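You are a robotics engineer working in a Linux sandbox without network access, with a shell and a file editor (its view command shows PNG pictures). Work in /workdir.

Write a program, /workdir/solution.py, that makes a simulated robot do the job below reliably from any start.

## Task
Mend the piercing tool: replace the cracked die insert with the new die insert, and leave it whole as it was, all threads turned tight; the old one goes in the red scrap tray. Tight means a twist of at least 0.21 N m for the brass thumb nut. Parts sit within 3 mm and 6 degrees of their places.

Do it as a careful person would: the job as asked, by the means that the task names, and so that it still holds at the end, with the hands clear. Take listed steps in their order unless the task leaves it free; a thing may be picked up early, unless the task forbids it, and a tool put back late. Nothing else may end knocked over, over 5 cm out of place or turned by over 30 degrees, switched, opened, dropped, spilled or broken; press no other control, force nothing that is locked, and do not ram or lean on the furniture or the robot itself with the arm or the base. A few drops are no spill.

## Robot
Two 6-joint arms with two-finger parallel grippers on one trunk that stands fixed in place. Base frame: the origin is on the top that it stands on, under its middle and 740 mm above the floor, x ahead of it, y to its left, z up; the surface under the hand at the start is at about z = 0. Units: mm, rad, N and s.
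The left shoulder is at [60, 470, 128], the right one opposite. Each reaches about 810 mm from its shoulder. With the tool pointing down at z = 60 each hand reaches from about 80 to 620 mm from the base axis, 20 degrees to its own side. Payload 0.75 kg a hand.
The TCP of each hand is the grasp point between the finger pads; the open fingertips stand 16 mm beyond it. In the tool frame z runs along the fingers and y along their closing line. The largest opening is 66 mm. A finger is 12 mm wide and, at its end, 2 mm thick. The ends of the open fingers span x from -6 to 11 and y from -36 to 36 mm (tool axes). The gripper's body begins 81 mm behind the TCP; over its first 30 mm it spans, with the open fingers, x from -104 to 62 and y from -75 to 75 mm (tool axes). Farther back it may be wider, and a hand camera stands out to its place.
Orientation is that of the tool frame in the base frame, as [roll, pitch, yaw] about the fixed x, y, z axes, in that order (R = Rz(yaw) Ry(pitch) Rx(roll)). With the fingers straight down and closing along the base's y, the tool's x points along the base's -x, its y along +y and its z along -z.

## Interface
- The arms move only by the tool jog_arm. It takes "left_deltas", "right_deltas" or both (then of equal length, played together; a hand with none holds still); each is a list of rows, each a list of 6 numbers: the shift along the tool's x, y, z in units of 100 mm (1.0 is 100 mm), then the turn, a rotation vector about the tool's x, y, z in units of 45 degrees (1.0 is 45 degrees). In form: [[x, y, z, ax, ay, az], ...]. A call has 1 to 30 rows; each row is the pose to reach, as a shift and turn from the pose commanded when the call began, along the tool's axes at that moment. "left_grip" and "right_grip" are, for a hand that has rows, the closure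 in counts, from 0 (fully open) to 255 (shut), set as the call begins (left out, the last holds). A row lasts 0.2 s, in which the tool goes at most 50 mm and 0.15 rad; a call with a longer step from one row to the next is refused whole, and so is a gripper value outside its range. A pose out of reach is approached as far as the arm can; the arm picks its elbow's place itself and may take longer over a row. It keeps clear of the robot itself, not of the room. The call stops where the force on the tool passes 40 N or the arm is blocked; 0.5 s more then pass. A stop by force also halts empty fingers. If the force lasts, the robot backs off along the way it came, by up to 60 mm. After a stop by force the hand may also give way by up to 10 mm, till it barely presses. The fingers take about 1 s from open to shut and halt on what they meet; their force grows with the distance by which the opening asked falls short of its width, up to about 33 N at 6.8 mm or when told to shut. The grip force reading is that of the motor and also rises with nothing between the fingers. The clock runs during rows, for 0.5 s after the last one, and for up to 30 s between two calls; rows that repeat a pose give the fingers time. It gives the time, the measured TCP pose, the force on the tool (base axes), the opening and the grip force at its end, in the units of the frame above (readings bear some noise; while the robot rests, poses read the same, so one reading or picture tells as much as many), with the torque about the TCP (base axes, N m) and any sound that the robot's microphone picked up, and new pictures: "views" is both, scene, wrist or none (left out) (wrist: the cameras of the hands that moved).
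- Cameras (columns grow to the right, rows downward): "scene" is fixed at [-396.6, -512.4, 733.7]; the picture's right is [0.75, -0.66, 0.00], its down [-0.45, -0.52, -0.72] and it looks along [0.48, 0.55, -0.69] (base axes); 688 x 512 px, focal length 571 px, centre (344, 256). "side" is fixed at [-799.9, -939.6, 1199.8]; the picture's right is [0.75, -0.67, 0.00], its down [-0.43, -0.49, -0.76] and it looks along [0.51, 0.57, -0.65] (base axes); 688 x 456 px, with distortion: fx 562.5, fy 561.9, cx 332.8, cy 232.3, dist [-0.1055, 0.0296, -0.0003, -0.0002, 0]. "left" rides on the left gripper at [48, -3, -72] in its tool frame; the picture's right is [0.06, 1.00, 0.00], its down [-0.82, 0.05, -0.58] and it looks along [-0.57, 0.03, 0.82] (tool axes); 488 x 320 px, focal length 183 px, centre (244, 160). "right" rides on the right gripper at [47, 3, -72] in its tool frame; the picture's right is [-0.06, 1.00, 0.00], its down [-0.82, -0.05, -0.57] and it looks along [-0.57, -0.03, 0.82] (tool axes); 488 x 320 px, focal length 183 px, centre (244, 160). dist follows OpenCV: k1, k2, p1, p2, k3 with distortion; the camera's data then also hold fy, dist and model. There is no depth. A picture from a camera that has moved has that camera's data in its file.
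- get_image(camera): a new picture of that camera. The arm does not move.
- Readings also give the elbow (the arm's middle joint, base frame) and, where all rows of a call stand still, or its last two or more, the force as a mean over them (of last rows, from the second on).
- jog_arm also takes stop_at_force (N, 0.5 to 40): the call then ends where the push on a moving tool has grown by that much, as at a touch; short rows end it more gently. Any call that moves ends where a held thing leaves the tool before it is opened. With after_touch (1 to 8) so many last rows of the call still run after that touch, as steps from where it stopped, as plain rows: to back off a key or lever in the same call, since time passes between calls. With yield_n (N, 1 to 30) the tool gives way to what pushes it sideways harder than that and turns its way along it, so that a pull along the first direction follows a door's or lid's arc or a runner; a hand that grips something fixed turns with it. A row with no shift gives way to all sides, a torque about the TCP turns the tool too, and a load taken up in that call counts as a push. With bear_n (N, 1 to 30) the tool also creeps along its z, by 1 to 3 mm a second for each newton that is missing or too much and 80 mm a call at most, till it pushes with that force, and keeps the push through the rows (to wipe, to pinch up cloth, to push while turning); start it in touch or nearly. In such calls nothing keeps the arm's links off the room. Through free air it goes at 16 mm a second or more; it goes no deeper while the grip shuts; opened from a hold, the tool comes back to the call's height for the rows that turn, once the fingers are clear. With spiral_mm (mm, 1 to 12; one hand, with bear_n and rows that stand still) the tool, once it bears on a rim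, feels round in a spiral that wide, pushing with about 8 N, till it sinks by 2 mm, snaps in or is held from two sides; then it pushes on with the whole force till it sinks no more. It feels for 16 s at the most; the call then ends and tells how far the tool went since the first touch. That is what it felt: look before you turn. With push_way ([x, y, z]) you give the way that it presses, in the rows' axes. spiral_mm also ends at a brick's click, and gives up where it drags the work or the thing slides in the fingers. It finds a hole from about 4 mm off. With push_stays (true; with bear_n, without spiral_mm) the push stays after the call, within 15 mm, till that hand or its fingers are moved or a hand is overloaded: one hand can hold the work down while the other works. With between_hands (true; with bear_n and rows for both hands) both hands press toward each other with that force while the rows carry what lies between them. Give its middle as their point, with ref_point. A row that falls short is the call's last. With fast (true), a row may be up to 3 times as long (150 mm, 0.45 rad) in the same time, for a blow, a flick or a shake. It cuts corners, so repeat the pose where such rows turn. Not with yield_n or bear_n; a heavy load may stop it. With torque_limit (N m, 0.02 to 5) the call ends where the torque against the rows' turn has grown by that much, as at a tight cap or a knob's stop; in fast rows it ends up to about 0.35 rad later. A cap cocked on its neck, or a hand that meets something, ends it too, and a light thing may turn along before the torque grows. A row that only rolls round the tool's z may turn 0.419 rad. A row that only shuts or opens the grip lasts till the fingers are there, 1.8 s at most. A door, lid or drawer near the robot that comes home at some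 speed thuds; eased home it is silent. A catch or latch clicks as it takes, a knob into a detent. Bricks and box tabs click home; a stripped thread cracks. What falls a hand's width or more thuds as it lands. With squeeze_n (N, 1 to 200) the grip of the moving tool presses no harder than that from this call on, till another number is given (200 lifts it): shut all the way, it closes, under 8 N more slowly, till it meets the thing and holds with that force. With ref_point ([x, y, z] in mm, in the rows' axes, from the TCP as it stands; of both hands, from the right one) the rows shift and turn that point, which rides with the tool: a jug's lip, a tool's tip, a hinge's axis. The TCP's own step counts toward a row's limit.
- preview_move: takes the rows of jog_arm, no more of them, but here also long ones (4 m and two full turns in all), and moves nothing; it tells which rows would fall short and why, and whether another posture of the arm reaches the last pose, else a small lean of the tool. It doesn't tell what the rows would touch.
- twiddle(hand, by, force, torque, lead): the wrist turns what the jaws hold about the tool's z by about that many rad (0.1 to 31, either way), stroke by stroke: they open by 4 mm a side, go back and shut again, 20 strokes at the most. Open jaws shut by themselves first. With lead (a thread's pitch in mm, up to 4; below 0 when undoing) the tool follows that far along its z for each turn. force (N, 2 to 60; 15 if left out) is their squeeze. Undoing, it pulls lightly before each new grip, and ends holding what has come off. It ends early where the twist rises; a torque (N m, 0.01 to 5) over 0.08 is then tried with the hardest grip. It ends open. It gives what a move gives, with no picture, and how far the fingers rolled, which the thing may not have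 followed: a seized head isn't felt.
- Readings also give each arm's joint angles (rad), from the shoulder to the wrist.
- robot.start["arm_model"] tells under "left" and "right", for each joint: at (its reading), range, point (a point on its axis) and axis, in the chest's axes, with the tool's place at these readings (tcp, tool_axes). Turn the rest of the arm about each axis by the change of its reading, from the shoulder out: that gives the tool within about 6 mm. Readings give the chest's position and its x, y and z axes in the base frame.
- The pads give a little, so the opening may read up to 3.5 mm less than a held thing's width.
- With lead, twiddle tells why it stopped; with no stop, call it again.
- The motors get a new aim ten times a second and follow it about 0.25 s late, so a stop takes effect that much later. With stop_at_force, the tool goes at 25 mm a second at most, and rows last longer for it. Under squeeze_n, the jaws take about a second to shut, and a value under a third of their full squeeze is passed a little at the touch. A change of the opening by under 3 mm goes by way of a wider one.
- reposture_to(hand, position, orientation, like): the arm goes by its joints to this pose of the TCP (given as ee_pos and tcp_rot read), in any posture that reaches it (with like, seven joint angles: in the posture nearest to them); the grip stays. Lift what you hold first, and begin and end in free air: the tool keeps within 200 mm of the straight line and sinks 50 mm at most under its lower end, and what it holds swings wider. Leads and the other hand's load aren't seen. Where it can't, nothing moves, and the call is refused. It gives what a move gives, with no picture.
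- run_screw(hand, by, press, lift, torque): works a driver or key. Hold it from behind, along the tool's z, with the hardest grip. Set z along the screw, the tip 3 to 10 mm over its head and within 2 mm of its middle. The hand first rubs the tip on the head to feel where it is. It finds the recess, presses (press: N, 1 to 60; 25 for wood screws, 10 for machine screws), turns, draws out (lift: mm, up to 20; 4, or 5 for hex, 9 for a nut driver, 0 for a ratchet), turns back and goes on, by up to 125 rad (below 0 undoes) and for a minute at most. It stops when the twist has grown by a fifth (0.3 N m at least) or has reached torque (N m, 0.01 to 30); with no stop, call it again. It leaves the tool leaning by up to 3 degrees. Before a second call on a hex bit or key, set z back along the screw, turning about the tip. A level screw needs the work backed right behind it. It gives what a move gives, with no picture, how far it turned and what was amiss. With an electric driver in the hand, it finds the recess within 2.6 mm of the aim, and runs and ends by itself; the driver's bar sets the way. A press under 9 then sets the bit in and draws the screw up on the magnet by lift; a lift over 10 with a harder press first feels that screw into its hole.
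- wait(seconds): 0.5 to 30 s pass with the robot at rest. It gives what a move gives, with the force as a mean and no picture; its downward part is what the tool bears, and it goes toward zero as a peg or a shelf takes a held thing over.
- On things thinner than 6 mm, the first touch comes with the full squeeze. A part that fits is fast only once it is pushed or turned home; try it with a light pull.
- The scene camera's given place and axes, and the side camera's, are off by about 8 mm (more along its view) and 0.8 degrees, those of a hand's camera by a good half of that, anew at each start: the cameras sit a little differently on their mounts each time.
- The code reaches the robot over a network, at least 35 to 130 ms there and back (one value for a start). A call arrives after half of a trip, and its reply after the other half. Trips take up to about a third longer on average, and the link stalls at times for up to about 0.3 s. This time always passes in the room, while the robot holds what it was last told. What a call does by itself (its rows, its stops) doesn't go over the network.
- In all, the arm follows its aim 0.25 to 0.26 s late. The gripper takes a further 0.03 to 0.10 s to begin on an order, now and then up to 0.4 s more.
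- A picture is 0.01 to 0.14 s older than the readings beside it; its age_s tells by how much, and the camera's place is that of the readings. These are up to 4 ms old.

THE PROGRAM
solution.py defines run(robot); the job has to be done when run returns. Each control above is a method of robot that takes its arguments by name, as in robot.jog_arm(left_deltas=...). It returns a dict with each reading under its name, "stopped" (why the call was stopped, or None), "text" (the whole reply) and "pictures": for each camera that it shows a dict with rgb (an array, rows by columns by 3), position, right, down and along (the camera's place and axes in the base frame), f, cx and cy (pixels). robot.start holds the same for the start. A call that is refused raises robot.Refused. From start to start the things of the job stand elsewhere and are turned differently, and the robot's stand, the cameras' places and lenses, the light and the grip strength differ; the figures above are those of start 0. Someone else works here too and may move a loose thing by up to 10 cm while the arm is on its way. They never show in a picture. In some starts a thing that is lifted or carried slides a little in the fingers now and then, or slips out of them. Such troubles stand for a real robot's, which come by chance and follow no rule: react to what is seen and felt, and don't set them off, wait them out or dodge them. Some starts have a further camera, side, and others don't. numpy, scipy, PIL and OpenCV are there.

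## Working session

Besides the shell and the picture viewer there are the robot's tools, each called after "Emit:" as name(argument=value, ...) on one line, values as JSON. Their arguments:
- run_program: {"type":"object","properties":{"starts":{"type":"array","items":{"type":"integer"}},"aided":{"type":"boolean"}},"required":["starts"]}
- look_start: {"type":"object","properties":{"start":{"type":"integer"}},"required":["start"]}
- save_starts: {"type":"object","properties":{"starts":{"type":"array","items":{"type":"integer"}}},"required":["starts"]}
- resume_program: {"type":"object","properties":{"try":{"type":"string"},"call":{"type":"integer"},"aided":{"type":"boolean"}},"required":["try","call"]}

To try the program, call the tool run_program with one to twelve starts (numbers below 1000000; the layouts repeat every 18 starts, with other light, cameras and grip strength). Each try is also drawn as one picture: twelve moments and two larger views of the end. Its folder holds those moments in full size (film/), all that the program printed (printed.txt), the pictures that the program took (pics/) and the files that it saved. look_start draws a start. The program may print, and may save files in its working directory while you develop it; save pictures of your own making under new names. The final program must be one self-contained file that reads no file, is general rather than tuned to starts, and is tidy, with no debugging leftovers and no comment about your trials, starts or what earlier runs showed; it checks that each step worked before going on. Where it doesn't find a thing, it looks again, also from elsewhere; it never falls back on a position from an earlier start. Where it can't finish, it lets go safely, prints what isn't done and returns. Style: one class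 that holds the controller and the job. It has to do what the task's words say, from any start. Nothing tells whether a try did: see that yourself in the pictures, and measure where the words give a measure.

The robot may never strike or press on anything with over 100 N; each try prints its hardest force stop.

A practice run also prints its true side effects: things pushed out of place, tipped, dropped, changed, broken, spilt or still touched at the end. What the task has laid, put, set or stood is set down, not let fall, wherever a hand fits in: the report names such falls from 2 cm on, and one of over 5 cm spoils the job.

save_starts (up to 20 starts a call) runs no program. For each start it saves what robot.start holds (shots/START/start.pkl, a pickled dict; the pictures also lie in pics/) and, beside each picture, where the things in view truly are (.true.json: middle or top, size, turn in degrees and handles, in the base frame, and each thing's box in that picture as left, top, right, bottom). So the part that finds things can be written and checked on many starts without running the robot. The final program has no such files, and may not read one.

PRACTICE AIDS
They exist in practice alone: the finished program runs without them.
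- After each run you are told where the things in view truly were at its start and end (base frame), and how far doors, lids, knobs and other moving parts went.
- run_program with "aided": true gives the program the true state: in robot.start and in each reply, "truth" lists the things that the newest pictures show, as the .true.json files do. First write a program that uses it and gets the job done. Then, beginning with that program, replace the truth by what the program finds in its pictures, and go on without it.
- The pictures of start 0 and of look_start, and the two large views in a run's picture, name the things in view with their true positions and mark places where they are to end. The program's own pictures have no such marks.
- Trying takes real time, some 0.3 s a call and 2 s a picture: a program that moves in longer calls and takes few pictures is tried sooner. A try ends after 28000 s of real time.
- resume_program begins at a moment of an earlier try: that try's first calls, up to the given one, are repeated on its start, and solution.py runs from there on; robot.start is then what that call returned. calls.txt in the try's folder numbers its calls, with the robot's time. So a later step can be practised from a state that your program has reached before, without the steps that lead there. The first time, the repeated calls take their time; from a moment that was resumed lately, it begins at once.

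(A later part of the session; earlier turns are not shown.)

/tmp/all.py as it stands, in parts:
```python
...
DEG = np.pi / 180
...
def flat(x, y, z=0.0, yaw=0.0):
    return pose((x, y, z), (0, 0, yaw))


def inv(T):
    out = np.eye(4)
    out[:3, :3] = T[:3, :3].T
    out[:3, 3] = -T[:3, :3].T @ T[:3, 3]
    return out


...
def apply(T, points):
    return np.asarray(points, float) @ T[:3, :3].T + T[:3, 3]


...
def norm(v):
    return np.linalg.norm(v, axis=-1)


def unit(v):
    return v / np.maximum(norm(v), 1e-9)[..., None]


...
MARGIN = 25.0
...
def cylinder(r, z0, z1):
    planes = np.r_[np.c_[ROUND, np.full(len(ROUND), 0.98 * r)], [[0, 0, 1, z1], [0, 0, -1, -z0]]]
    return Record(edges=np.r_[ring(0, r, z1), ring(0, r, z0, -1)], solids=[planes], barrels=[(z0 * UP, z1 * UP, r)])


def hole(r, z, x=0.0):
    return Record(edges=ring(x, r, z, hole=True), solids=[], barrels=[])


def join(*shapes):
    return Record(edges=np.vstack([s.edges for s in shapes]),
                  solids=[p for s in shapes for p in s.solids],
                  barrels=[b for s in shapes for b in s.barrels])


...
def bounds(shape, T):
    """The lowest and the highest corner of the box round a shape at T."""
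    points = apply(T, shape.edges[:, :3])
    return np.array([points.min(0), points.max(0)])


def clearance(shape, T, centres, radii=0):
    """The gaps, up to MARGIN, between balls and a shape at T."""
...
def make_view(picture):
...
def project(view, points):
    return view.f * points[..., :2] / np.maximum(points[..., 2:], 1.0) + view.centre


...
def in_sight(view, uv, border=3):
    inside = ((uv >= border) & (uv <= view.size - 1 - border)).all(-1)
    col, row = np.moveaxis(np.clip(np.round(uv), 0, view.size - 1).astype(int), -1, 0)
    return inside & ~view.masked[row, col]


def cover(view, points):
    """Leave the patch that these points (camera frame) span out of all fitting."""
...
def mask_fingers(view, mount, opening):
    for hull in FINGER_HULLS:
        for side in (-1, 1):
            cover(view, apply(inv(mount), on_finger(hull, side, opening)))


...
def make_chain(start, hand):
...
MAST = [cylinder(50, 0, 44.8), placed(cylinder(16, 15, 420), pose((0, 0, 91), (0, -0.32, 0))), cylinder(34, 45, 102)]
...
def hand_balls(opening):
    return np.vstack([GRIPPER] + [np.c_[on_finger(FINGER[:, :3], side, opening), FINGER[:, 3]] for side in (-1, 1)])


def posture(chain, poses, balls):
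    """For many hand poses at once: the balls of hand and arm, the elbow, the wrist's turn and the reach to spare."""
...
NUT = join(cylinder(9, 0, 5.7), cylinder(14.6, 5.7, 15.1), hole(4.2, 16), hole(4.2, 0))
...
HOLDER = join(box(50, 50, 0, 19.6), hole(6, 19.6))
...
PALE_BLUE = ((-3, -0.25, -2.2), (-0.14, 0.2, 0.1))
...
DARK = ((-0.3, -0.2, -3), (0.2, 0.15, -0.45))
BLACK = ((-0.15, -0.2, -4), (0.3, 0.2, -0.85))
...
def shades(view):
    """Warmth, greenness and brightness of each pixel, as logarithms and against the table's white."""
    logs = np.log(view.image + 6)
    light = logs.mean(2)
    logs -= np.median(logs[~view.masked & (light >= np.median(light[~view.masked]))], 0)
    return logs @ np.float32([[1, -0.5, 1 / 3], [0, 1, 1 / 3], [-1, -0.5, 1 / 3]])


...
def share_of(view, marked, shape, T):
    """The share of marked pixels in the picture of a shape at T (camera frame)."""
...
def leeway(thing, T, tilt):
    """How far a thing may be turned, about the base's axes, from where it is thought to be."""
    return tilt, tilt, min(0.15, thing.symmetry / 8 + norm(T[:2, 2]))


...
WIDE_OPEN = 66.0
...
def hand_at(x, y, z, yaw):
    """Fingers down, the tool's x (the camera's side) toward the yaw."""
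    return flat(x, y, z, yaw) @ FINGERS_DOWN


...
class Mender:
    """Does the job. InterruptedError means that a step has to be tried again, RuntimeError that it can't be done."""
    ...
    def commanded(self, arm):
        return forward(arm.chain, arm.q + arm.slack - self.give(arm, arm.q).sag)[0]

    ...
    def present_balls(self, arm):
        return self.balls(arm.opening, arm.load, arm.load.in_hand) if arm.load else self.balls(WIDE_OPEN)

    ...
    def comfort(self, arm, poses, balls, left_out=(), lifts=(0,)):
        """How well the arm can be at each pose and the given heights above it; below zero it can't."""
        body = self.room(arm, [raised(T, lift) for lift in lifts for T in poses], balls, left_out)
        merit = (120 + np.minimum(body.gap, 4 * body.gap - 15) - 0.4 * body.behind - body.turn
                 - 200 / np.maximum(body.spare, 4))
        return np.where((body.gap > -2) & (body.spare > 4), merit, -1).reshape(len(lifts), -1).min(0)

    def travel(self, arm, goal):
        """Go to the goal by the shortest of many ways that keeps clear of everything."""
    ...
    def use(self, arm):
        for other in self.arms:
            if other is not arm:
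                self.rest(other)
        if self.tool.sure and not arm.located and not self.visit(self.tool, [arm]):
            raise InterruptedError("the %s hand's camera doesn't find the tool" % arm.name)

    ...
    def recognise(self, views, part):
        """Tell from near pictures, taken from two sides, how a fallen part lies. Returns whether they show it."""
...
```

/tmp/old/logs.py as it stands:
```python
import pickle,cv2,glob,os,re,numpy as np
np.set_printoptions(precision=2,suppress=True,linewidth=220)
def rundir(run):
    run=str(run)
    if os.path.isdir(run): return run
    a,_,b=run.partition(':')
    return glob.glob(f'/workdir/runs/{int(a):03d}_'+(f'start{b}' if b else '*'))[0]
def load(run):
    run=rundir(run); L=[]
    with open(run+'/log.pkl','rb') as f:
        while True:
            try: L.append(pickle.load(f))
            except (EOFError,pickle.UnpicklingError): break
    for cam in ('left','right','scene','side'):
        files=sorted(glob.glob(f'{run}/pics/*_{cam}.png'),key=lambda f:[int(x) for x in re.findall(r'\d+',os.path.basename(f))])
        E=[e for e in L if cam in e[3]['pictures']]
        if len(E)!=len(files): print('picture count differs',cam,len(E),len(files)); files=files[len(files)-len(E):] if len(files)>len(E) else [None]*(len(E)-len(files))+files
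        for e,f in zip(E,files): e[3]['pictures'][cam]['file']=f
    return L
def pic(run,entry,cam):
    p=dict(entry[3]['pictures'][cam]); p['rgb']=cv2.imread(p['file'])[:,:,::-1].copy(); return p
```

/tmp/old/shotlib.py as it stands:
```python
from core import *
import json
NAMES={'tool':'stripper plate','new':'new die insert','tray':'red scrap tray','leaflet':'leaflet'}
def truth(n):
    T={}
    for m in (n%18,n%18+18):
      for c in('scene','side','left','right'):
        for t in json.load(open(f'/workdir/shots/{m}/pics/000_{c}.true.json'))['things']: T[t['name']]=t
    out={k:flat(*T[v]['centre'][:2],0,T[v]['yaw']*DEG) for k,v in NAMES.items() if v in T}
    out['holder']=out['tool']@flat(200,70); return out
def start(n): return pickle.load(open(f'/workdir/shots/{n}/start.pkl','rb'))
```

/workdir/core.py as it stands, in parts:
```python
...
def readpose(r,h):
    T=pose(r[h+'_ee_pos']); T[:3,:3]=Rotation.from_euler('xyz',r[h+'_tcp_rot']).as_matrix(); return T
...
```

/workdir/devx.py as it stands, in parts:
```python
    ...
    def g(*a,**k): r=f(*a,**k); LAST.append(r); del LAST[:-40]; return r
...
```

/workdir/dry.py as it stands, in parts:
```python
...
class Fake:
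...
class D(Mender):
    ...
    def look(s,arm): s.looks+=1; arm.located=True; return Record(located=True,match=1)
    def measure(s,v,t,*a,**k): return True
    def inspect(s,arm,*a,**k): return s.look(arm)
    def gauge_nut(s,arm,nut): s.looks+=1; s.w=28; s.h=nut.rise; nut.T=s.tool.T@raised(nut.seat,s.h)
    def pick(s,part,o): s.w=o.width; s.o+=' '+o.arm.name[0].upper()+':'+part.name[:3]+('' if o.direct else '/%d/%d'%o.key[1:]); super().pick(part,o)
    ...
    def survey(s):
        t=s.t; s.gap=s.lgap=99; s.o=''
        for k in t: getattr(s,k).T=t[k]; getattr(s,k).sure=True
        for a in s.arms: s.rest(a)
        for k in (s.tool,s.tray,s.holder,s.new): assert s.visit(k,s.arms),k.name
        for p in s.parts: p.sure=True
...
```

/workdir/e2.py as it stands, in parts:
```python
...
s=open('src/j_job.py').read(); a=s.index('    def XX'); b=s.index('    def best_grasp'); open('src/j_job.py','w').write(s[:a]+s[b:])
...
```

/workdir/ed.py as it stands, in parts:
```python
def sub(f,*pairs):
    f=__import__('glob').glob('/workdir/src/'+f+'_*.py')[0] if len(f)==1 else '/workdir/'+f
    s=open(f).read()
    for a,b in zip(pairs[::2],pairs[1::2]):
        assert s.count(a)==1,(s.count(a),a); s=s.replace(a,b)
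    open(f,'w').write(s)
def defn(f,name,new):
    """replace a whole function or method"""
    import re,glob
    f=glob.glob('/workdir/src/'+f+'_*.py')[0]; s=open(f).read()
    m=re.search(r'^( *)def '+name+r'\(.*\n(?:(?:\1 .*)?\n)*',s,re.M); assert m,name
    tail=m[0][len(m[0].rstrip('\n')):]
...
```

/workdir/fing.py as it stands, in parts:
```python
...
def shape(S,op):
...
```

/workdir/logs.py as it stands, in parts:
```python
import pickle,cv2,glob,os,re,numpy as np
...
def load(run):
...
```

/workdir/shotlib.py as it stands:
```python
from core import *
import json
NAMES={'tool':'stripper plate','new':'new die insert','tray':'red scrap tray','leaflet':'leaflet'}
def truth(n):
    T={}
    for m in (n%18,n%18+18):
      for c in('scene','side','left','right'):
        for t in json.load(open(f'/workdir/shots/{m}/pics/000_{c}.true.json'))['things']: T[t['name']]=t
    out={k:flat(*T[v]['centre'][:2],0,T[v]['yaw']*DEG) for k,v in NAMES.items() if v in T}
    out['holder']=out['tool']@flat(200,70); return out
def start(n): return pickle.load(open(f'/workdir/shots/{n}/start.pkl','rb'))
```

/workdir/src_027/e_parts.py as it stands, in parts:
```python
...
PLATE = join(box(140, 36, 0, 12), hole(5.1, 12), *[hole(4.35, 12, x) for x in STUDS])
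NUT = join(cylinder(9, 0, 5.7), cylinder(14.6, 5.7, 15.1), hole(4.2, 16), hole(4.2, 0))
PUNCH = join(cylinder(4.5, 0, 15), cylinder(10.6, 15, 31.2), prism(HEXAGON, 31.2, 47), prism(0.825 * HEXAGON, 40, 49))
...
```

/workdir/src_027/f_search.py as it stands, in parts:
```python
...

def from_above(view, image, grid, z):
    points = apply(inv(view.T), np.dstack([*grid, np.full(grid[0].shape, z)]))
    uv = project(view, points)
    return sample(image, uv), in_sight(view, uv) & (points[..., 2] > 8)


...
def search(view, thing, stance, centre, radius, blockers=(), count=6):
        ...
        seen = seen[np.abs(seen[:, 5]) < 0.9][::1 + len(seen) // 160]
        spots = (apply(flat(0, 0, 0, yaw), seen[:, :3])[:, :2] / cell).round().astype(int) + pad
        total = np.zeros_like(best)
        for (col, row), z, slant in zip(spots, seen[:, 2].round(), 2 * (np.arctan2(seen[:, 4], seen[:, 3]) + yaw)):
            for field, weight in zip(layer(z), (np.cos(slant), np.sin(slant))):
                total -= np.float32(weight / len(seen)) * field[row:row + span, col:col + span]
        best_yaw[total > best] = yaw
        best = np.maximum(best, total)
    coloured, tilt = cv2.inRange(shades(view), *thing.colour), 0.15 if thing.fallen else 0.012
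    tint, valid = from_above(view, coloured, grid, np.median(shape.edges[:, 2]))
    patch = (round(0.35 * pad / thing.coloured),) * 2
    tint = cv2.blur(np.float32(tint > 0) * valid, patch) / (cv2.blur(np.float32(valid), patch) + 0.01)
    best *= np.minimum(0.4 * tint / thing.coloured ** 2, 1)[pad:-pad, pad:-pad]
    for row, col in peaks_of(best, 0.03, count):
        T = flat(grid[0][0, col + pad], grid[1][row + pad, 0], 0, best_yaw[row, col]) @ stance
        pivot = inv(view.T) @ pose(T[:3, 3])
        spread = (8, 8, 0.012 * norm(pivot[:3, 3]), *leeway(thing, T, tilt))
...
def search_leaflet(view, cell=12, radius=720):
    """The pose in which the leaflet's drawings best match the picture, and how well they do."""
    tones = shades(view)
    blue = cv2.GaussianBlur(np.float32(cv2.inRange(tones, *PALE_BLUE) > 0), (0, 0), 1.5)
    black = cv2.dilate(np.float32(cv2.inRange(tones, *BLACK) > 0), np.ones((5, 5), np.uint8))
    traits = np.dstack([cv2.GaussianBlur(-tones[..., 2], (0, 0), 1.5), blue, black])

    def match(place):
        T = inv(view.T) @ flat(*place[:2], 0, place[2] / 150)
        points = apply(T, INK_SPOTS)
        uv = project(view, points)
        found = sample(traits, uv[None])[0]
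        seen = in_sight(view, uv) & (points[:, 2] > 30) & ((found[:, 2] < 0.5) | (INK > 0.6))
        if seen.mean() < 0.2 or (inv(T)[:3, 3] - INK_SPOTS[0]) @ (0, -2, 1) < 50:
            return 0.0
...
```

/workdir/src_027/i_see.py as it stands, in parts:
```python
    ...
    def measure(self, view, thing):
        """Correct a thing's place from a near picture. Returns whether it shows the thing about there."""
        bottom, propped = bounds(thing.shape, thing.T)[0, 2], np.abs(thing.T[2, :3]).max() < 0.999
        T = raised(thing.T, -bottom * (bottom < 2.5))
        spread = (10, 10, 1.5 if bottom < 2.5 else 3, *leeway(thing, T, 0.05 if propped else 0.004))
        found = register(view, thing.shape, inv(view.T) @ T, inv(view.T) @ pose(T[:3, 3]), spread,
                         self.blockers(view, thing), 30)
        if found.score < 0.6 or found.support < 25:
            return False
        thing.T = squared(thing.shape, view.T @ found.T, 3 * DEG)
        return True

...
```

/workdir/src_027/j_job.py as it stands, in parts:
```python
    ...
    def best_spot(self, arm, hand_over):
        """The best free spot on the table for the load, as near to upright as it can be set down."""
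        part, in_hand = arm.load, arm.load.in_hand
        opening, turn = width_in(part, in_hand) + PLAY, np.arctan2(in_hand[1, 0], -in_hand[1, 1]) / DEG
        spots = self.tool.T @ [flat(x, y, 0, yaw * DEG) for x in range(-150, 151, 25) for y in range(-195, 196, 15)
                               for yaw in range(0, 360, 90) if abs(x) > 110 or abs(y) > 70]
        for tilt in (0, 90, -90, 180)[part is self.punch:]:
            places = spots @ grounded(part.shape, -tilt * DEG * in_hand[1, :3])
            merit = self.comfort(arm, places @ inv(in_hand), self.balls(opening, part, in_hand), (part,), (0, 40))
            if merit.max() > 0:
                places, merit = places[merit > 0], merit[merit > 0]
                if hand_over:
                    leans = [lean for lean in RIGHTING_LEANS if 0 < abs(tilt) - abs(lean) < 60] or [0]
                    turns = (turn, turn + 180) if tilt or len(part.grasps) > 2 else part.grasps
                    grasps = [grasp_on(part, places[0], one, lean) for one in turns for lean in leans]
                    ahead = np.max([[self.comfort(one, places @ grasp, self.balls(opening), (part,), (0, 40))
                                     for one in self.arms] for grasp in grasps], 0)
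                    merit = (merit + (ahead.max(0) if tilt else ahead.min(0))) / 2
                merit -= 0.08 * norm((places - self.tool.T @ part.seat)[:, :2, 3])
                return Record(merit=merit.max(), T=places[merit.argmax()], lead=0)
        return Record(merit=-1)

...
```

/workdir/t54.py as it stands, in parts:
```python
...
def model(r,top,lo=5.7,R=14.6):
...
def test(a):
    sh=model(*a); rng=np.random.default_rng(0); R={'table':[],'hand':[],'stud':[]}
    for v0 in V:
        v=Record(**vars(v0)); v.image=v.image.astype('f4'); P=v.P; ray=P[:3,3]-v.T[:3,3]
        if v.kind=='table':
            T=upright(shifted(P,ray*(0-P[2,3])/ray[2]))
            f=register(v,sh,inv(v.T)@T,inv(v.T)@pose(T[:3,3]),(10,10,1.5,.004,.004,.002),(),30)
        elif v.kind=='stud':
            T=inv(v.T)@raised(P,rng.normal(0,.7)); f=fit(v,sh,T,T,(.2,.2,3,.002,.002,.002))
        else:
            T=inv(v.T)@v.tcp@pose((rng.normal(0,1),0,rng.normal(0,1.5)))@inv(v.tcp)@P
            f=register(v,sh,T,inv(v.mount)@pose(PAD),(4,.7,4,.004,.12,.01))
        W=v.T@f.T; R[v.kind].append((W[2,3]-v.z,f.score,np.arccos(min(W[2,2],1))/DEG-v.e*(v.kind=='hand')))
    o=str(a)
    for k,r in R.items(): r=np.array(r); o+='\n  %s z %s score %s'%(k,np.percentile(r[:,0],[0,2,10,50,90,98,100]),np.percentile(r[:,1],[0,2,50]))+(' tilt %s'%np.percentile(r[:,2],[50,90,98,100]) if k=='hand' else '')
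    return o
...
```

```bash
cd /workdir && cat > e1.py <<'EOF'
from ed import *
sub('e','NUT = join(cylinder(9, 0, 5.7), cylinder(14.6, 5.7, 15.1), hole(4.2, 16), hole(4.2, 0))','NUT = join(cylinder(9, 0, 5.7), cylinder(14.75, 5.7, 14.9), cylinder(13.85, 12.9, 16), hole(4.2, 16), hole(4.2, 0))')
sub('j','for tilt in (0, 90, -90, 180)[part is self.punch:]:','for tilt in (90, -90, 180, 0) if part is self.punch else (0, 90, -90, 180):')
defn('i','visit','''
    def viewpoint(self, arm, thing, views):
        """The pose from which a hand best sees a thing, past its fingers and its load and unlike the given views."""
        top, blank = bounds(thing.shape, thing.T)[1, 2], make_view(self.robot.start["pictures"][arm.name])
        poses = np.array([hand_at(thing.T[0, 3] + x, thing.T[1, 3] + y, top + z, yaw * DEG)
                          for x in range(-80, 81, 40) for y in range(-80, 81, 40) for z in (50, 85)
                          for yaw in range(0, 360, 45)])
        mask_fingers(blank, arm.mount, arm.opening if arm.load else WIDE_OPEN)
        if arm.load:
            cover(blank, apply(inv(arm.mount) @ arm.load.in_hand, arm.load.shape.edges[:, :3]))
        seen = np.array([inv(T @ arm.mount) @ thing.T for T in poses])
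        shown = np.array([in_sight(blank, project(blank, apply(T, thing.shape.edges[::9, :3]))).mean() for T in seen])
        aslant = norm(unit(seen[:, :3, 3]) - ((0, 0, 1) if thing.fallen else (0, -0.26, 0.966)))
        bonus = 0.05 * poses[:, 2, 3] - 40 * aslant - 70 * np.maximum(0.7 - shown, 0)
        for view in views:
            apart = norm(unit((poses @ arm.mount - thing.T)[:, :3, 3]) - unit((view.T - thing.T)[:3, 3]))
            bonus += 50 * np.minimum(apart, 0.7) - 3 * arm.resting
        merit = self.comfort(arm, poses, self.present_balls(arm) + (0, 0, 0, 10))
        merit = np.where(merit > 0, merit + bonus + 150, -1)
        return Record(merit=merit.max(), T=poses[merit.argmax()], arm=arm)

    def identify(self, view, thing):
        """Whether a near picture shows a thing; the holder, unlike an insert of much its size, is dark all over."""
        if thing is self.tool:
            return view.located
        return self.measure(view, thing) and (
            thing is not self.holder or share_of(view, tinted(view, DARK), HOLDER, inv(view.T) @ thing.T) > 0.8)

    def visit(self, thing, arms):
        """Look at a thing from near by, from two sides if need be. Returns whether it is there."""
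        views = []
        for _ in range(2):
            best = max((self.viewpoint(arm, thing, views) for arm in arms), key=lambda offer: offer.merit)
            if best.merit < 0:
                return False
            if thing is not self.tool or not thing.sure:
                self.use(best.arm)
            self.travel(best.arm, best.T)
            views.append(self.look(best.arm))
            if not thing.fallen and self.identify(views[-1], thing):
                return True
        return thing.fallen and self.recognise(views, thing)
''')
sub('f','def from_above(','''def tinted(view, colour):
    return cv2.inRange(shades(view), *colour)


def from_above(''','cv2.inRange(shades(view), *thing.colour), 0.15','tinted(view, thing.colour), 0.15',
'''    tones = shades(view)
    blue = cv2.GaussianBlur(np.float32(cv2.inRange(tones, *PALE_BLUE) > 0), (0, 0), 1.5)
    black = cv2.dilate(np.float32(cv2.inRange(tones, *BLACK) > 0), np.ones((5, 5), np.uint8))
    traits = np.dstack([cv2.GaussianBlur(-tones[..., 2], (0, 0), 1.5), blue, black])
''','''    blue = cv2.GaussianBlur(np.float32(tinted(view, PALE_BLUE) > 0), (0, 0), 1.5)
    black = cv2.dilate(np.float32(tinted(view, BLACK) > 0), np.ones((5, 5), np.uint8))
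    traits = np.dstack([cv2.GaussianBlur(-shades(view)[..., 2], (0, 0), 1.5), blue, black])
''')
EOF
python3 e1.py && grep -n "measure .*nut" runs/029_start217/dev.txt | cut -c1-200; cat > t57.py <<'EOF'
import dry
from dry import *
def vp(s,arm,thing,views):
    r=Mender.viewpoint(s,arm,thing,views); b=make_view(s.robot.start['pictures'][arm.name]); mask_fingers(b,arm.mount,66)
    C=inv(r.T@arm.mount)@thing.T
    s.v.append((thing.name[:8],arm.name[0],round(r.merit),round(in_sight(b,project(b,apply(C,thing.shape.edges[::9,:3]))).mean(),2),project(b,C[:3,3]).round().tolist())); return r
D.viewpoint=vp
def job(n):
    r=Fake(n); m=r.m=D(r); m.v=[]; r.cmd={a.name:m.commanded(a) for a in m.arms}; m.t=truth(n)
    if 'leaflet' not in m.t: m.t['leaflet']=flat(-190,5,0,95*DEG) if n%18==1 else flat(-202,42,0,101*DEG)
    m.survey(); 
    return '%d '%n+' '.join('%s:%s %d %.2f %s'%max([x for x in m.v if x[0]==k],key=lambda x:x[2]) for k in dict.fromkeys(x[0] for x in m.v))
for o in Pool(2).imap(job,range(18)): print(o)
EOF
OMP_NUM_THREADS=1 python3 t57.py
```

```text
205:       measure first thumb nut True 0.88 78 [ 0.1  0.3 -0.5 -0.1 -0.  -0. ] (130.3 7.0 65.4 | 91.8) TRUE [120.0, -5.0, 74.0] yaw 82.0 tilt 0
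208:       measure first thumb nut True 0.90 85 [ 0.1  0.1  0.6 -0.   0.   0. ] (130.4 7.1 66.0 | 91.8) TRUE [120.0, -5.0, 74.0] yaw 82.0 tilt 0
227:       measure first thumb nut True 0.85 75 [ 1.7  0.5 -1.8  0.  -0.   0. ] (220.7 39.9 -1.8 | -178.2) TRUE [211.0, 25.0, 8.0] yaw 167.0 tilt 0
311:       measure second thumb nut True 0.98 85 [ 0.   1.4  3.3 -0.  -0.   0. ] (126.9 118.0 69.2 | 91.8) TRUE [120.0, 105.0, 74.0] yaw 103.0 tilt 0
314:       measure second thumb nut True 0.93 87 [-0.2  0.1  0.2 -0.1 -0.  -0. ] (126.7 118.2 69.4 | 91.8) TRUE [120.0, 105.0, 74.0] yaw 103.0 tilt 0
332:       measure second thumb nut True 0.91 81 [-0.8 -0.1 -1.5  0.   0.   0. ] (35.8 157.4 -1.5 | 1.3) TRUE [31.0, 149.0, 8.0] yaw 14.0 tilt 0
552:       measure first thumb nut True 0.89 78 [ 2.2  0.3 -5.5  0.  -0.   0. ] (222.9 40.2 -5.5 | -178.2) TRUE [211.0, 25.0, 8.0] yaw 167.0 tilt 0
555:       measure first thumb nut True 0.80 75 [ 0.6  0.  -4.5  0.  -0.1  0. ] (223.5 40.2 -4.5 | -178.2) TRUE [211.0, 25.0, 8.0] yaw 167.0 tilt 0
582:       measure first thumb nut False 0.48 34 [-2.4 13.3 -0.4  0.   0.   0. ] (129.8 5.8 65.2 | 91.9) TRUE [118.0, 6.0, 73.0] yaw 58.0 tilt 65
603:       measure first thumb nut True 0.93 73 [-0.4  0.7 -0.2  2.1  0.6 -0.3] (129.6 10.0 68.7 | 97.2) TRUE [118.0, 6.0, 73.0] yaw 58.0 tilt 65
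606:       measure first thumb nut True 0.88 78 [-0.3 -0.  -0.9  2.3  0.8 -4. ] (129.3 10.0 67.9 | 94.5) TRUE [118.0, 6.0, 73.0] yaw 58.0 tilt 65
645:       measure first thumb nut True 0.76 66 [0.5 0.2 4.6 3.2 0.6 4.9] (129.8 10.2 72.4 | 99.8) TRUE [118.0, 6.0, 73.0] yaw 58.0 tilt 65
648:       measure first thumb nut True 0.74 63 [ 0.3 -0.8  1.6 -0.7 -0.3  1.6] (130.1 9.3 74.0 | 101.0) TRUE [118.0, 6.0, 73.0] yaw 58.0 tilt 65
670:       measure first thumb nut True 0.92 112 [ 1.1 -0.7  0.5  0.   0.2  0. ] (221.9 -35.5 0.5 | -178.2) TRUE [208.0, -49.0, 8.0] yaw 160.0 tilt 0
676:       measure first thumb nut True 0.84 73 [-0.3  0.1 -4.4 -0.   0.  -0. ] (221.7 -35.4 -4.4 | -178.2) TRUE [208.0, -49.0, 8.0] yaw 160.0 tilt 0
679:       measure first thumb nut True 0.79 76 [-0.2  0.1 -3.3  0.1 -0.  -0. ] (221.5 -35.3 -3.3 | -178.2) TRUE [208.0, -49.0, 8.0] yaw 160.0 tilt 0
706:       measure first thumb nut True 0.91 83 [-0.  -0.2  0.1 -0.   0.   0. ] (130.7 6.2 67.3 | -88.3) TRUE [120.0, -5.0, 74.0] yaw -112.0 tilt 0
807:       measure second thumb nut True 0.85 73 [-0.6 -0.1 -3.3  0.  -0.   0. ] (35.2 157.3 -3.3 | 1.3) TRUE [31.0, 149.0, 8.0] yaw 14.0 tilt 0
810:       measure second thumb nut True 0.92 82 [ 0.9  0.2 -0.3  0.  -0.   0. ] (36.1 157.6 -0.3 | 1.3) TRUE [31.0, 149.0, 8.0] yaw 14.0 tilt 0
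839:       measure second thumb nut True 0.95 85 [ 0.2  0.9  2.9 -0.   0.  -0. ] (126.9 117.8 69.5 | 91.7) TRUE [120.0, 105.0, 74.0] yaw 111.0 tilt 0multiprocessing.pool.RemoteTraceback: 
"""
Traceback (most recent call last):
  File "/workdir/t57.py", line 11, in job
    m.survey();
    ~~~~~~~~^^
  File "/workdir/dry.py", line 44, in survey
    for k in (s.tool,s.tray,s.holder,s.new): assert s.visit(k,s.arms),k.name
                                                    ~~~~~~~^^^^^^^^^^
  File "/tmp/all.py", line 1182, in visit
    if not thing.fallen and self.identify(views[-1], thing):
                            ~~~~~~~~~~~~~^^^^^^^^^^^^^^^^^^
  File "/tmp/all.py", line 1169, in identify
    thing is not self.holder or share_of(view, tinted(view, DARK), HOLDER, inv(view.T) @ thing.T) > 0.8)
                                               ~~~~~~^^^^^^^^^^^^
  File "/tmp/all.py", line 572, in tinted
    return cv2.inRange(shades(view), *colour)
                       ~~~~~~^^^^^^
  File "/tmp/all.py", line 565, in shades
    logs = np.log(view.image + 6)
                  ^^^^^^^^^^
AttributeError: 'types.SimpleNamespace' object has no attribute 'image'
"""

The above exception was the direct cause of the following exception:

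Traceback (most recent call last):
  File "/workdir/t57.py", line 13, in <module>
    for o in Pool(2).imap(job,range(18)): print(o)
             ~~~~~~~~~~~~^^^^^^^^^^^^^^^
AttributeError: 'types.SimpleNamespace' object has no attribute 'image'
```

```bash
cd /workdir && python3 - <<'EOF'
from ed import *
sub('dry.py',"    def measure(s,v,t,*a,**k): return True\n","    def measure(s,v,t,*a,**k): return True\n    identify=measure\n")
sub('t54.py',"sh=model(*a);","sh=NUT;","(10,10,1.5,.004,.004,.002)","(10,10,a,.004,.004,.002)")
EOF
OMP_NUM_THREADS=1 python3 t57.py; OMP_NUM_THREADS=1 python3 t54.py "[1.5,.5,.25,.12]"
```

```text
0 piercing:l 300 1.00 [242.0, 107.0] scrap tr:l 291 0.84 [268.0, 118.0] punch ho:r 294 1.00 [244.0, 91.0] new die :r 275 1.00 [210.0, 184.0]
1 piercing:l 301 1.00 [242.0, 108.0] scrap tr:r 295 0.71 [244.0, 91.0] punch ho:l 290 1.00 [244.0, 105.0] new die :l 295 1.00 [243.0, 93.0]
2 piercing:r 300 1.00 [245.0, 107.0] scrap tr:l 294 0.79 [243.0, 90.0] punch ho:r 295 1.00 [243.0, 92.0] new die :r 295 1.00 [243.0, 93.0]
3 piercing:l 300 1.00 [241.0, 107.0] scrap tr:l 291 0.84 [268.0, 118.0] punch ho:r 294 1.00 [243.0, 92.0] new die :r 283 1.00 [271.0, 164.0]
4 piercing:l 300 1.00 [242.0, 108.0] scrap tr:l 291 0.84 [268.0, 119.0] punch ho:r 295 1.00 [244.0, 93.0] new die :r 278 1.00 [282.0, 162.0]
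5 piercing:r 300 1.00 [244.0, 108.0] scrap tr:l 295 0.80 [243.0, 91.0] punch ho:r 295 1.00 [242.0, 93.0] new die :r 295 1.00 [242.0, 106.0]
6 piercing:l 300 1.00 [241.0, 108.0] scrap tr:l 291 0.86 [268.0, 119.0] punch ho:r 294 1.00 [243.0, 92.0] new die :r 295 1.00 [243.0, 105.0]
7 piercing:l 300 1.00 [242.0, 107.0] scrap tr:l 291 0.86 [268.0, 118.0] punch ho:r 294 1.00 [244.0, 92.0] new die :r 288 1.00 [218.0, 122.0]
8 piercing:l 300 1.00 [242.0, 108.0] scrap tr:l 291 0.87 [268.0, 119.0] punch ho:r 295 1.00 [243.0, 94.0] new die :r 296 1.00 [243.0, 107.0]
9 piercing:r 300 1.00 [246.0, 109.0] scrap tr:l 294 0.78 [244.0, 90.0] punch ho:r 295 1.00 [245.0, 94.0] new die :r 295 1.00 [245.0, 95.0]
10 piercing:r 300 1.00 [246.0, 108.0] scrap tr:l 294 0.79 [244.0, 90.0] punch ho:r 295 1.00 [245.0, 93.0] new die :r 294 1.00 [245.0, 106.0]
11 piercing:l 300 1.00 [242.0, 107.0] scrap tr:l 293 0.76 [243.0, 101.0] punch ho:r 293 1.00 [246.0, 131.0] new die :r 295 1.00 [244.0, 105.0]
12 piercing:l 300 1.00 [242.0, 108.0] scrap tr:l 291 0.87 [268.0, 119.0] punch ho:r 295 1.00 [244.0, 94.0] new die :r 295 1.00 [244.0, 95.0]
13 piercing:r 300 1.00 [245.0, 108.0] scrap tr:l 295 0.79 [243.0, 90.0] punch ho:r 295 1.00 [242.0, 93.0] new die :r 295 1.00 [242.0, 106.0]
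14 piercing:l 300 1.00 [242.0, 107.0] scrap tr:l 293 0.76 [243.0, 101.0] punch ho:r 294 1.00 [243.0, 92.0] new die :r 295 1.00 [243.0, 105.0]
15 piercing:l 301 1.00 [241.0, 108.0] scrap tr:r 294 0.71 [243.0, 90.0] punch ho:l 290 1.00 [243.0, 105.0] new die :l 295 1.00 [243.0, 106.0]
16 piercing:l 297 0.99 [241.0, 119.0] scrap tr:r 295 0.86 [245.0, 127.0] punch ho:l 295 1.00 [243.0, 93.0] new die :l 295 1.00 [243.0, 106.0]
17 piercing:r 300 1.00 [245.0, 108.0] scrap tr:l 295 0.80 [243.0, 90.0] punch ho:r 295 1.00 [243.0, 92.0] new die :r 295 1.00 [243.0, 93.0]
1.5
  table z [-3.17 -1.86 -1.24 -0.44  0.31  0.61  1.75] score [0.63 0.72 0.88]
  hand z [-9.39 -1.28 -0.59  0.2   0.86  1.19  1.72] score [0.44 0.74 0.95] tilt [ 0.45  1.6   2.72 17.75]
  stud z [-0.94 -0.65 -0.34  0.29  0.79  1.25  1.91] score [0.13 0.78 0.95]
0.5
  table z [-0.79 -0.47 -0.36 -0.15  0.12  0.23  0.78] score [0.53 0.71 0.88]
  hand z [-9.39 -1.28 -0.59  0.2   0.86  1.19  1.72] score [0.44 0.74 0.95] tilt [ 0.45  1.6   2.72 17.75]
  stud z [-0.94 -0.65 -0.34  0.29  0.79  1.25  1.91] score [0.13 0.78 0.95]
0.25
  table z [-0.25 -0.17 -0.11 -0.04  0.04  0.07  0.23] score [0.53 0.71 0.88]
  hand z [-9.39 -1.28 -0.59  0.2   0.86  1.19  1.72] score [0.44 0.74 0.95] tilt [ 0.45  1.6   2.72 17.75]
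  stud z [-0.94 -0.65 -0.34  0.29  0.79  1.25  1.91] score [0.13 0.78 0.95]
0.12
  table z [-0.06 -0.05 -0.03 -0.01  0.01  0.02  0.05] score [0.53 0.7  0.87]
  hand z [-9.39 -1.28 -0.59  0.2   0.86  1.19  1.72] score [0.44 0.74 0.95] tilt [ 0.45  1.6   2.72 17.75]
  stud z [-0.94 -0.65 -0.34  0.29  0.79  1.25  1.91] score [0.13 0.78 0.95]
```

```bash
cd /workdir && python3 - <<'EOF'
from ed import *
sub('i','''        spread = (10, 10, 1.5 if bottom < 2.5 else 3, *leeway(thing, T, 0.05 if propped else 0.004))
''','''        height = 3 if bottom > 2.5 else 0.6 if view.located else 1.5
        spread = (10, 10, height, *leeway(thing, T, 0.05 if propped else 0.004))
''')
EOF
grep -n "would meet" runs/02*/dev.txt | cut -c1-330; sed -n 596,644p runs/029_start217/dev.txt | cut -c1-170
```

```text
runs/021_start47/dev.txt:552:   # 404 ["right hand out of reach, approached as far as the arm can: row 6 (row 6: the arm would meet the robot's body; short by 5.0 mm and 0.052 rad)"]
runs/021_start47/dev.txt:556:   # 406 ["right hand out of reach, approached as far as the arm can: row 1 (row 1: the arm would meet the robot's body; short by 7.0 mm and 0.0 rad)"]
runs/021_start47/dev.txt:560:   # 408 ["right hand out of reach, approached as far as the arm can: row 5 (row 5: the arm would meet the robot's body; short by 5.0 mm and 0.017 rad)"]
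runs/021_start47/dev.txt:562:   # 409 ["right hand out of reach, approached as far as the arm can: row 2 (row 2: the arm would meet the robot's body; short by 8.0 mm and 0.017 rad)"]
runs/021_start47/dev.txt:564:   # 410 ["right hand out of reach, approached as far as the arm can: row 1 (row 1: the arm would meet the robot's body; short by 6.0 mm and 0.0 rad)"]
runs/021_start47/dev.txt:566:   # 411 ["right hand out of reach, approached as far as the arm can: row 1 (row 1: the arm would meet the robot's body; short by 5.0 mm and 0.0 rad)"]
runs/021_start47/dev.txt:568:   # 412 ["right hand out of reach, approached as far as the arm can: row 1 (row 1: the arm would meet the robot's body; short by 6.0 mm and 0.0 rad)"]
runs/021_start47/dev.txt:577:   # 416 ["right hand out of reach, approached as far as the arm can: row 14 (row 14: the arm would meet the robot's body; short by 3.0 mm and 0.087 rad)"]
runs/021_start47/dev.txt:581:   # 418 ["right hand out of reach, approached as far as the arm can: row 1 (row 1: the arm would meet the robot's body; short by 6.0 mm and 0.017 rad)"]
runs/021_start47/dev.txt:585:   # 420 ["right hand out of reach, approached as far as the arm can: row 5 (row 5: the arm would meet the robot's body; short by 4.0 mm and 0.017 rad)"]
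runs/021_start47/dev.txt:587:   # 421 ["right hand out of reach, approached as far as the arm can: row 1 (row 1: the arm would meet the robot's body; short by 5.0 mm and 0.017 rad)"]
runs/021_start47/dev.txt:589:   # 422 ["right hand out of reach, approached as far as the arm can: row 1 (row 1: the arm would meet the robot's body; short by 6.0 mm and 0.017 rad)"]
runs/021_start47/dev.txt:591:   # 423 ["right hand out of reach, approached as far as the arm can: row 1 (row 1: the arm would meet the robot's body; short by 6.0 mm and 0.017 rad)"]
runs/021_start47/dev.txt:593:   # 424 ["right hand out of reach, approached as far as the arm can: row 1 (row 1: the arm would meet the robot's body; short by 6.0 mm and 0.017 rad)"]
runs/021_start47/dev.txt:602:   # 427 ["right hand out of reach, approached as far as the arm can: row 7 (row 7: the arm would meet the robot's body; short by 4.0 mm and 0.087 rad)"]
runs/021_start47/dev.txt:610:   # 431 ["right hand out of reach, approached as far as the arm can: row 2 (row 2: the arm would meet the robot's body; short by 6.0 mm and 0.052 rad)"]
runs/021_start47/dev.txt:618:   # 435 ["right hand out of reach, approached as far as the arm can: row 1 (row 1: the arm would meet the robot's body; short by 3.0 mm and 0.017 rad)"]
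runs/021_start47/dev.txt:626:   # 439 ["right hand out of reach, approached as far as the arm can: row 1 (row 1: the arm would meet the robot's body; short by 3.0 mm and 0.017 rad)"]
runs/021_start47/dev.txt:634:   # 443 ["right hand out of reach, approached as far as the arm can: row 10 (row 10: the arm would meet the robot's body; short by 8.0 mm and 0.157 rad)"]
runs/022_start53/dev.txt:1173:   # 730 ["left hand out of reach, approached as far as the arm can: row 14 (row 14: the arm would meet the robot's body; short by 5.0 mm and 0.0 rad)"]
runs/022_start53/dev.txt:1177:   # 732 ["left hand out of reach, approached as far as the arm can: row 1 (row 1: the arm would meet the robot's body; short by 7.0 mm and 0.017 rad)"]
runs/022_start53/dev.txt:1181:   # 734 ["left hand out of reach, approached as far as the arm can: row 5 (row 5: the arm would meet the robot's body; short by 6.0 mm and 0.0 rad)"]
runs/022_start53/dev.txt:1183:   # 735 ["left hand out of reach, approached as far as the arm can: row 1 (row 1: the arm would meet the robot's body; short by 7.0 mm and 0.017 rad)"]
runs/022_start53/dev.txt:1228:   # 758 ["left hand out of reach, approached as far as the arm can: row 4 (row 4: the arm would meet the robot's body; short by 6.0 mm and 0.0 rad)"]
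runs/022_start53/dev.txt:1232:   # 760 ["left hand out of reach, approached as far as the arm can: row 3 (row 3: the arm would meet the robot's body; short by 4.0 mm and 0.0 rad)"]
runs/022_start53/dev.txt:1234:   # 761 ["left hand out of reach, approached as far as the arm can: row 1 (row 1: the arm would meet the robot's body; short by 7.0 mm and 0.017 rad)"]
runs/022_start53/dev.txt:1279:   # 783 ["left hand out of reach, approached as far as the arm can: row 2 (row 2: the arm would meet the robot's body; short by 6.0 mm and 0.0 rad)"]
runs/022_start53/dev.txt:1283:   # 785 ["left hand out of reach, approached as far as the arm can: row 3 (row 3: the arm would meet the robot's body; short by 7.0 mm and 0.0 rad)"]
runs/022_start53/dev.txt:1285:   # 786 ["left hand out of reach, approached as far as the arm can: row 1 (row 1: the arm would meet the robot's body; short by 4.0 mm and 0.0 rad)"]
runs/022_start53/dev.txt:1329:   # 806 ["right hand out of reach, approached as far as the arm can: row 21 (row 21: the arm would meet the robot's body; short by 3.0 mm and 0.087 rad)"]
runs/022_start53/dev.txt:1358:   # 820 ["left hand out of reach, approached as far as the arm can: row 3 (row 3: the arm would meet the robot's body; short by 7.0 mm and 0.0 rad)"]
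runs/022_start53/dev.txt:1362:   # 822 ["left hand out of reach, approached as far as the arm can: row 2 (row 2: the arm would meet the robot's body; short by 4.0 mm and 0.0 rad)"]
runs/022_start53/dev.txt:1364:   # 823 ["left hand out of reach, approached as far as the arm can: row 1 (row 1: the arm would meet the robot's body; short by 3.0 mm and 0.0 rad)"]
runs/022_start53/dev.txt:1422:   # 851 ["left hand out of reach, approached as far as the arm can: row 5 (row 5: the arm would meet the robot's body; short by 4.0 mm and 0.0 rad)"]
runs/022_start53/dev.txt:1426:   # 853 ["left hand out of reach, approached as far as the arm can: row 2 (row 2: the arm would meet the robot's body; short by 9.0 mm and 0.017 rad)"]
runs/022_start53/dev.txt:1428:   # 854 ["left hand out of reach, approached as far as the arm can: row 1 (row 1: the arm would meet the robot's body; short by 8.0 mm and 0.017 rad)"]
runs/029_start217/dev.txt:607:   # 478 ["left hand out of reach, approached as far as the arm can: row 18 (row 18: the arm would meet the robot's body; short by 1.0 mm and 0.105 rad)"]
runs/029_start217/dev.txt:610:   # 480 ["left hand out of reach, approached as far as the arm can: row 2 (row 2: the arm would meet the robot's body; short by 7.0 mm and 0.017 rad)"]
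runs/029_start217/dev.txt:616:   # 481 ["left hand out of reach, approached as far as the arm can: row 2 (row 2: the arm would meet the robot's body; short by 8.0 mm and 0.035 rad)"]
runs/029_start217/dev.txt:619:   # 483 ["left hand out of reach, approached as far as the arm can: row 1 (row 1: the arm would meet the robot's body; short by 7.0 mm and 0.017 rad)"]
runs/029_start217/dev.txt:625:   # 484 ["left hand out of reach, approached as far as the arm can: row 5 (row 5: the arm would meet the robot's body; short by 8.0 mm and 0.035 rad)"]
runs/029_start217/dev.txt:633:   # 487 ["left hand out of reach, approached as far as the arm can: row 7 (row 7: the arm would meet the robot's body; short by 4.0 mm and 0.07 rad)"]
       offers ['0.71 z72 t70', '0.71 z72 t70', '0.71 z73 t65', '0.71 z73 t65', '0.69 z72 t70', '0.69 z72 t70']
       recognise first thumb nut True [128.   16.5  71.7] yaw 97 tilt 70 TRUE [118.0, 6.0, 73.0] yaw 58.0 tilt 65
473 PICK first thumb nut ('left', 180, -30) cpu 146
473 REST right cpu 146
473 TRAVEL left (-36.5 4.3 125.4 | -169.5) cpu 146
     474 move l 18 (-36.5 4.3 125.4 | -169.5) miss [0.4 1.  2.8 0.  0.4 0.5] Fz -4 o 65.8
     475 look l 0.93 456 [ 1.7  0.5 -0.3 -0.   0.2 -0.1]
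       measure first thumb nut True 0.93 73 [-0.4  0.7 -0.2  2.1  0.6 -0.3] (129.6 10.0 68.7 | 97.2) TRUE [118.0, 6.0, 73.0] yaw 58.0 tilt 65
     476 move l 4 (-36.2 4.5 102.7 | -169.7) miss [-0.7  1.  -0.4  0.1  0.1 -0.2] Fz -1 o 42.9
     477 look l 0.94 399 [ 0.6  0.4 -0.3 -0.2  0.2  0.1]
       measure first thumb nut True 0.88 78 [-0.3 -0.  -0.9  2.3  0.8 -4. ] (129.3 10.0 67.9 | 94.5) TRUE [118.0, 6.0, 73.0] yaw 58.0 tilt 65
   # 478 ["left hand out of reach, approached as far as the arm can: row 18 (row 18: the arm would meet the robot's body; short by 1.0 mm and 0.105 rad)"]
!! 478 pick InterruptedError('the left arm was stopped: out of reach')
478 RECOVER cpu 147
   # 480 ["left hand out of reach, approached as far as the arm can: row 2 (row 2: the arm would meet the robot's body; short by 7.0 mm and 0.017 rad)"]
     480 move l 5 (-37.9 4.7 125.1 | -106.9) miss [ -0.6   0.6 -26.7   0.2  -0.3   0.1] Fz -4 o 56.8
480 BRING first thumb nut piercing tool cpu 147
480 PICK first thumb nut ('right', 180, -50) cpu 148
480 REST left cpu 148
480 TRAVEL left (336.5 -245.1 190.1 | 76.2) cpu 148
   # 481 ["left hand out of reach, approached as far as the arm can: row 2 (row 2: the arm would meet the robot's body; short by 8.0 mm and 0.035 rad)"]
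!! 481 travel InterruptedError('the left arm was stopped: out of reach')
481 RECOVER cpu 148
   # 483 ["left hand out of reach, approached as far as the arm can: row 1 (row 1: the arm would meet the robot's body; short by 7.0 mm and 0.017 rad)"]
     483 move l 5 (-37.4 5.2 125.1 | -106.1) miss [ -0.1   0.  -25.9   0.    0.1  -0.1] Fz -4 o 65.8
483 BRING first thumb nut piercing tool cpu 148
483 PICK first thumb nut ('left', 0, 30) cpu 149
483 REST right cpu 149
483 TRAVEL left (-39.6 3.1 123.0 | 6.6) cpu 149
   # 484 ["left hand out of reach, approached as far as the arm can: row 5 (row 5: the arm would meet the robot's body; short by 8.0 mm and 0.035 rad)"]
!! 484 travel InterruptedError('the left arm was stopped: out of reach')
484 RECOVER cpu 150
     486 move l 1 (-36.2 6.1 130.4 | -104.2) miss [-1.  -0.5  1.6  0.2  0.1 -0.2] Fz -4 o 65.8
486 BRING first thumb nut piercing tool cpu 150
486 PICK first thumb nut ('left', 0, 40) cpu 151
486 REST right cpu 151
486 TRAVEL left (-41.3 2.8 123.1 | 7.2) cpu 151
   # 487 ["left hand out of reach, approached as far as the arm can: row 7 (row 7: the arm would meet the robot's body; short by 4.0 mm and 0.07 rad)"]
!! 487 travel InterruptedError('the left arm was stopped: out of reach')
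487 RECOVER cpu 152
     489 move l 1 (-37.1 2.9 188.6 | -101.6) miss [-0.3 -1.5 -0.8  0.4  0.3  0.5] Fz -1 o 65.8
489 BRING first thumb nut piercing tool cpu 152
489 PICK first thumb nut ('right', 180, -50) cpu 153
489 REST left cpu 153
489 TRAVEL left (336.5 -245.1 190.1 | 76.2) cpu 153
     491 move l 36 (336.5 -245.1 190.1 | 76.2) miss [ 0.1  0.4  1.6 -0.2 -0.2  0.3] Fz -1 o 65.8
491 TRAVEL right (-38.7 3.5 128.2 | -172.3) cpu 153
     492 move r 21 (-38.7 3.5 128.2 | -172.3) miss [ 0.1  0.8 -3.4 -0.2  0.2  0. ] Fz -3 o 65.8
     493 look r 0.86 403 [ 0.3  0.6  0.8 -0.1  0.5  0. ]
```

```bash
cd /workdir && cat > t58.py <<'EOF'
from core import *
M=join(*MAST); MARGIN=80
import core; core.MARGIN=80
def gap(ch,T,o):
    b=posture(ch,T[None],hand_balls(o)); g=clearance(M,np.eye(4),b.centres,b.radii)[0]; k=g.argmin(); return round(g[k],1),int(k),b.centres[0,k].round(),b.radii[k]
def raw(d):
    L=[]
    with open(d+'/log.pkl','rb') as f:
        while True:
            try: L.append(pickle.load(f))
            except Exception: break
    return L
for d in sorted(glob.glob('runs/02[1269]_*')):
    L=raw(d); ch={h:make_chain(L[0][3],h) for h in('left','right')}; best=(99,); ev=[]
    for n,name,kw,r in L:
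        if name!='jog_arm': continue
        h='left' if 'left_deltas' in kw else 'right'; g=gap(ch[h],readpose(r,h),r[h+'_opening'])
        if 'would meet' in r['text']: ev.append((n,h[0],*g))
        elif g[0]<best[0]: best=(*g,n,h[0])
    if best[0]<40 or ev: print(d[5:],'min',best,ev[:5])
EOF
python3 t58.py | sed 's/np.float64//g; s/array//g' | cut -c1-420
```

```text
021_start47 min ((-8.5), 19, ([ 16., -39., 114.]), (20.5), 425, 'r') [(404, 'r', (-0.8), 26, ([ -1., -53., 122.]), (20.5)), (406, 'r', (1.3), 26, ([  7., -55., 122.]), (20.5)), (408, 'r', (0.4), 26, ([  8., -54., 115.]), (20.5)), (409, 'r', (0.5), 26, ([  8., -54., 111.]), (20.5)), (410, 'r', (0.8), 26, ([  7., -55., 111.]), (20.5))]
021_start48 min ((0.4), 16, ([ 42.,  -5., 111.]), (8.333333333333334), 496, 'l') []
021_start50 min ((25.2), 0, ([ 18., 102.,  91.]), (28.0), 387, 'l') []
021_start55 min ((0.2), 26, ([ 49., -22., 123.]), (20.5), 118, 'l') []
021_start59 min ((30.6), 20, ([-22.,  72., 176.]), (26.0), 370, 'l') []
021_start63 min ((1.3), 5, ([ 51., -25., 119.]), (22.0), 429, 'r') []
021_start71 min ((0.7), 10, ([  9., -58., 121.]), (24.0), 480, 'l') []
022_start47 min ((19.3), 5, ([ 15., -75., 111.]), (22.0), 484, 'r') []
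022_start53 min ((-5.6), 5, ([ 46., -19., 109.]), (22.0), 870, 'l') [(730, 'l', (7.7), 15, ([ 59., -24.,  58.]), (6.666666666666667)), (732, 'l', (11.5), 16, ([ 63., -29.,  61.]), (8.333333333333334)), (734, 'l', (5.2), 18, ([ 67., -18.,  62.]), (15.0)), (735, 'l', (5.1), 18, ([ 67., -18.,  62.]), (15.0)), (758, 'l', (9.8), 18, ([ 71., -20.,  67.]), (15.0))]
022_start54 min ((17.8), 0, ([ 79.,   2., 143.]), (28.0), 634, 'l') []
022_start57 min ((9.7), 4, ([-21., -68., 133.]), (28.0), 462, 'l') []
022_start58 min ((22.0), 4, ([-14., -99.,  89.]), (28.0), 450, 'r') []
022_start60 min ((8.9), 27, ([ 22., -82.,  62.]), (26.0), 309, 'r') []
026_start103 min ((27.3), 10, ([ 85.,  11., 119.]), (24.0), 362, 'l') []
026_start105 min ((13.0), 27, ([ 72.,  15., 139.]), (26.0), 519, 'r') []
026_start90 min ((35.3), 27, ([ 83., -47., 155.]), (26.0), 140, 'r') []
026_start91 min ((22.0), 4, ([ 71.,  46., 152.]), (28.0), 309, 'r') []
026_start92 min ((27.1), 10, ([ 84.,  12., 121.]), (24.0), 347, 'l') []
026_start94 min ((18.2), 4, ([ 79.,  -6., 148.]), (28.0), 365, 'r') []
026_start96 min ((20.8), 4, ([ 82.,  -1., 146.]), (28.0), 333, 'r') []
026_start97 min ((12.8), 0, ([ 73.,  -3., 143.]), (28.0), 366, 'l') []
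026_start98 min ((16.4), 0, ([ 72.,  -3., 146.]), (28.0), 295, 'l') []
026_start99 min ((10.3), 10, ([ 65., -20., 123.]), (24.0), 311, 'r') []
029_start206 min ((14.9), 0, ([ 72.,  -3., 145.]), (28.0), 308, 'l') []
029_start21 min ((18.9), 0, ([ 80.,  -0., 148.]), (28.0), 294, 'l') []
029_start215 min ((9.3), 10, ([ 27., -58., 135.]), (24.0), 328, 'l') []
029_start217 min ((1.3), 10, ([ -4.,  45., 127.]), (24.0), 479, 'l') [(478, 'l', (1.8), 10, ([ -4.,  47., 128.]), (24.0)), (480, 'l', (4.2), 10, ([ -5.,  44., 130.]), (24.0)), (481, 'l', (4.2), 10, ([ -5.,  44., 131.]), (24.0)), (483, 'l', (4.0), 10, ([ -5.,  44., 131.]), (24.0)), (484, 'l', (5.1), 10, ([ -6.,  42., 158.]), (24.0))]
029_start220 min ((13.3), 20, ([65., 58., 84.]), (26.0), 341, 'l') []
029_start221 min ((24.2), 10, ([ 80., -21., 118.]), (24.0), 352, 'r') []
029_start227 min ((28.8), 27, ([ -0., 104.,  90.]), (26.0), 370, 'l') []
029_start231 min ((12.7), 27, ([ 72.,  16., 138.]), (26.0), 491, 'r') []
029_start238 min ((34.6), 19, ([ 77.,  46., 147.]), (20.5), 28, 'l') []
029_start90 min ((13.8), 4, ([ 73.,   5., 144.]), (28.0), 340, 'r') []
```

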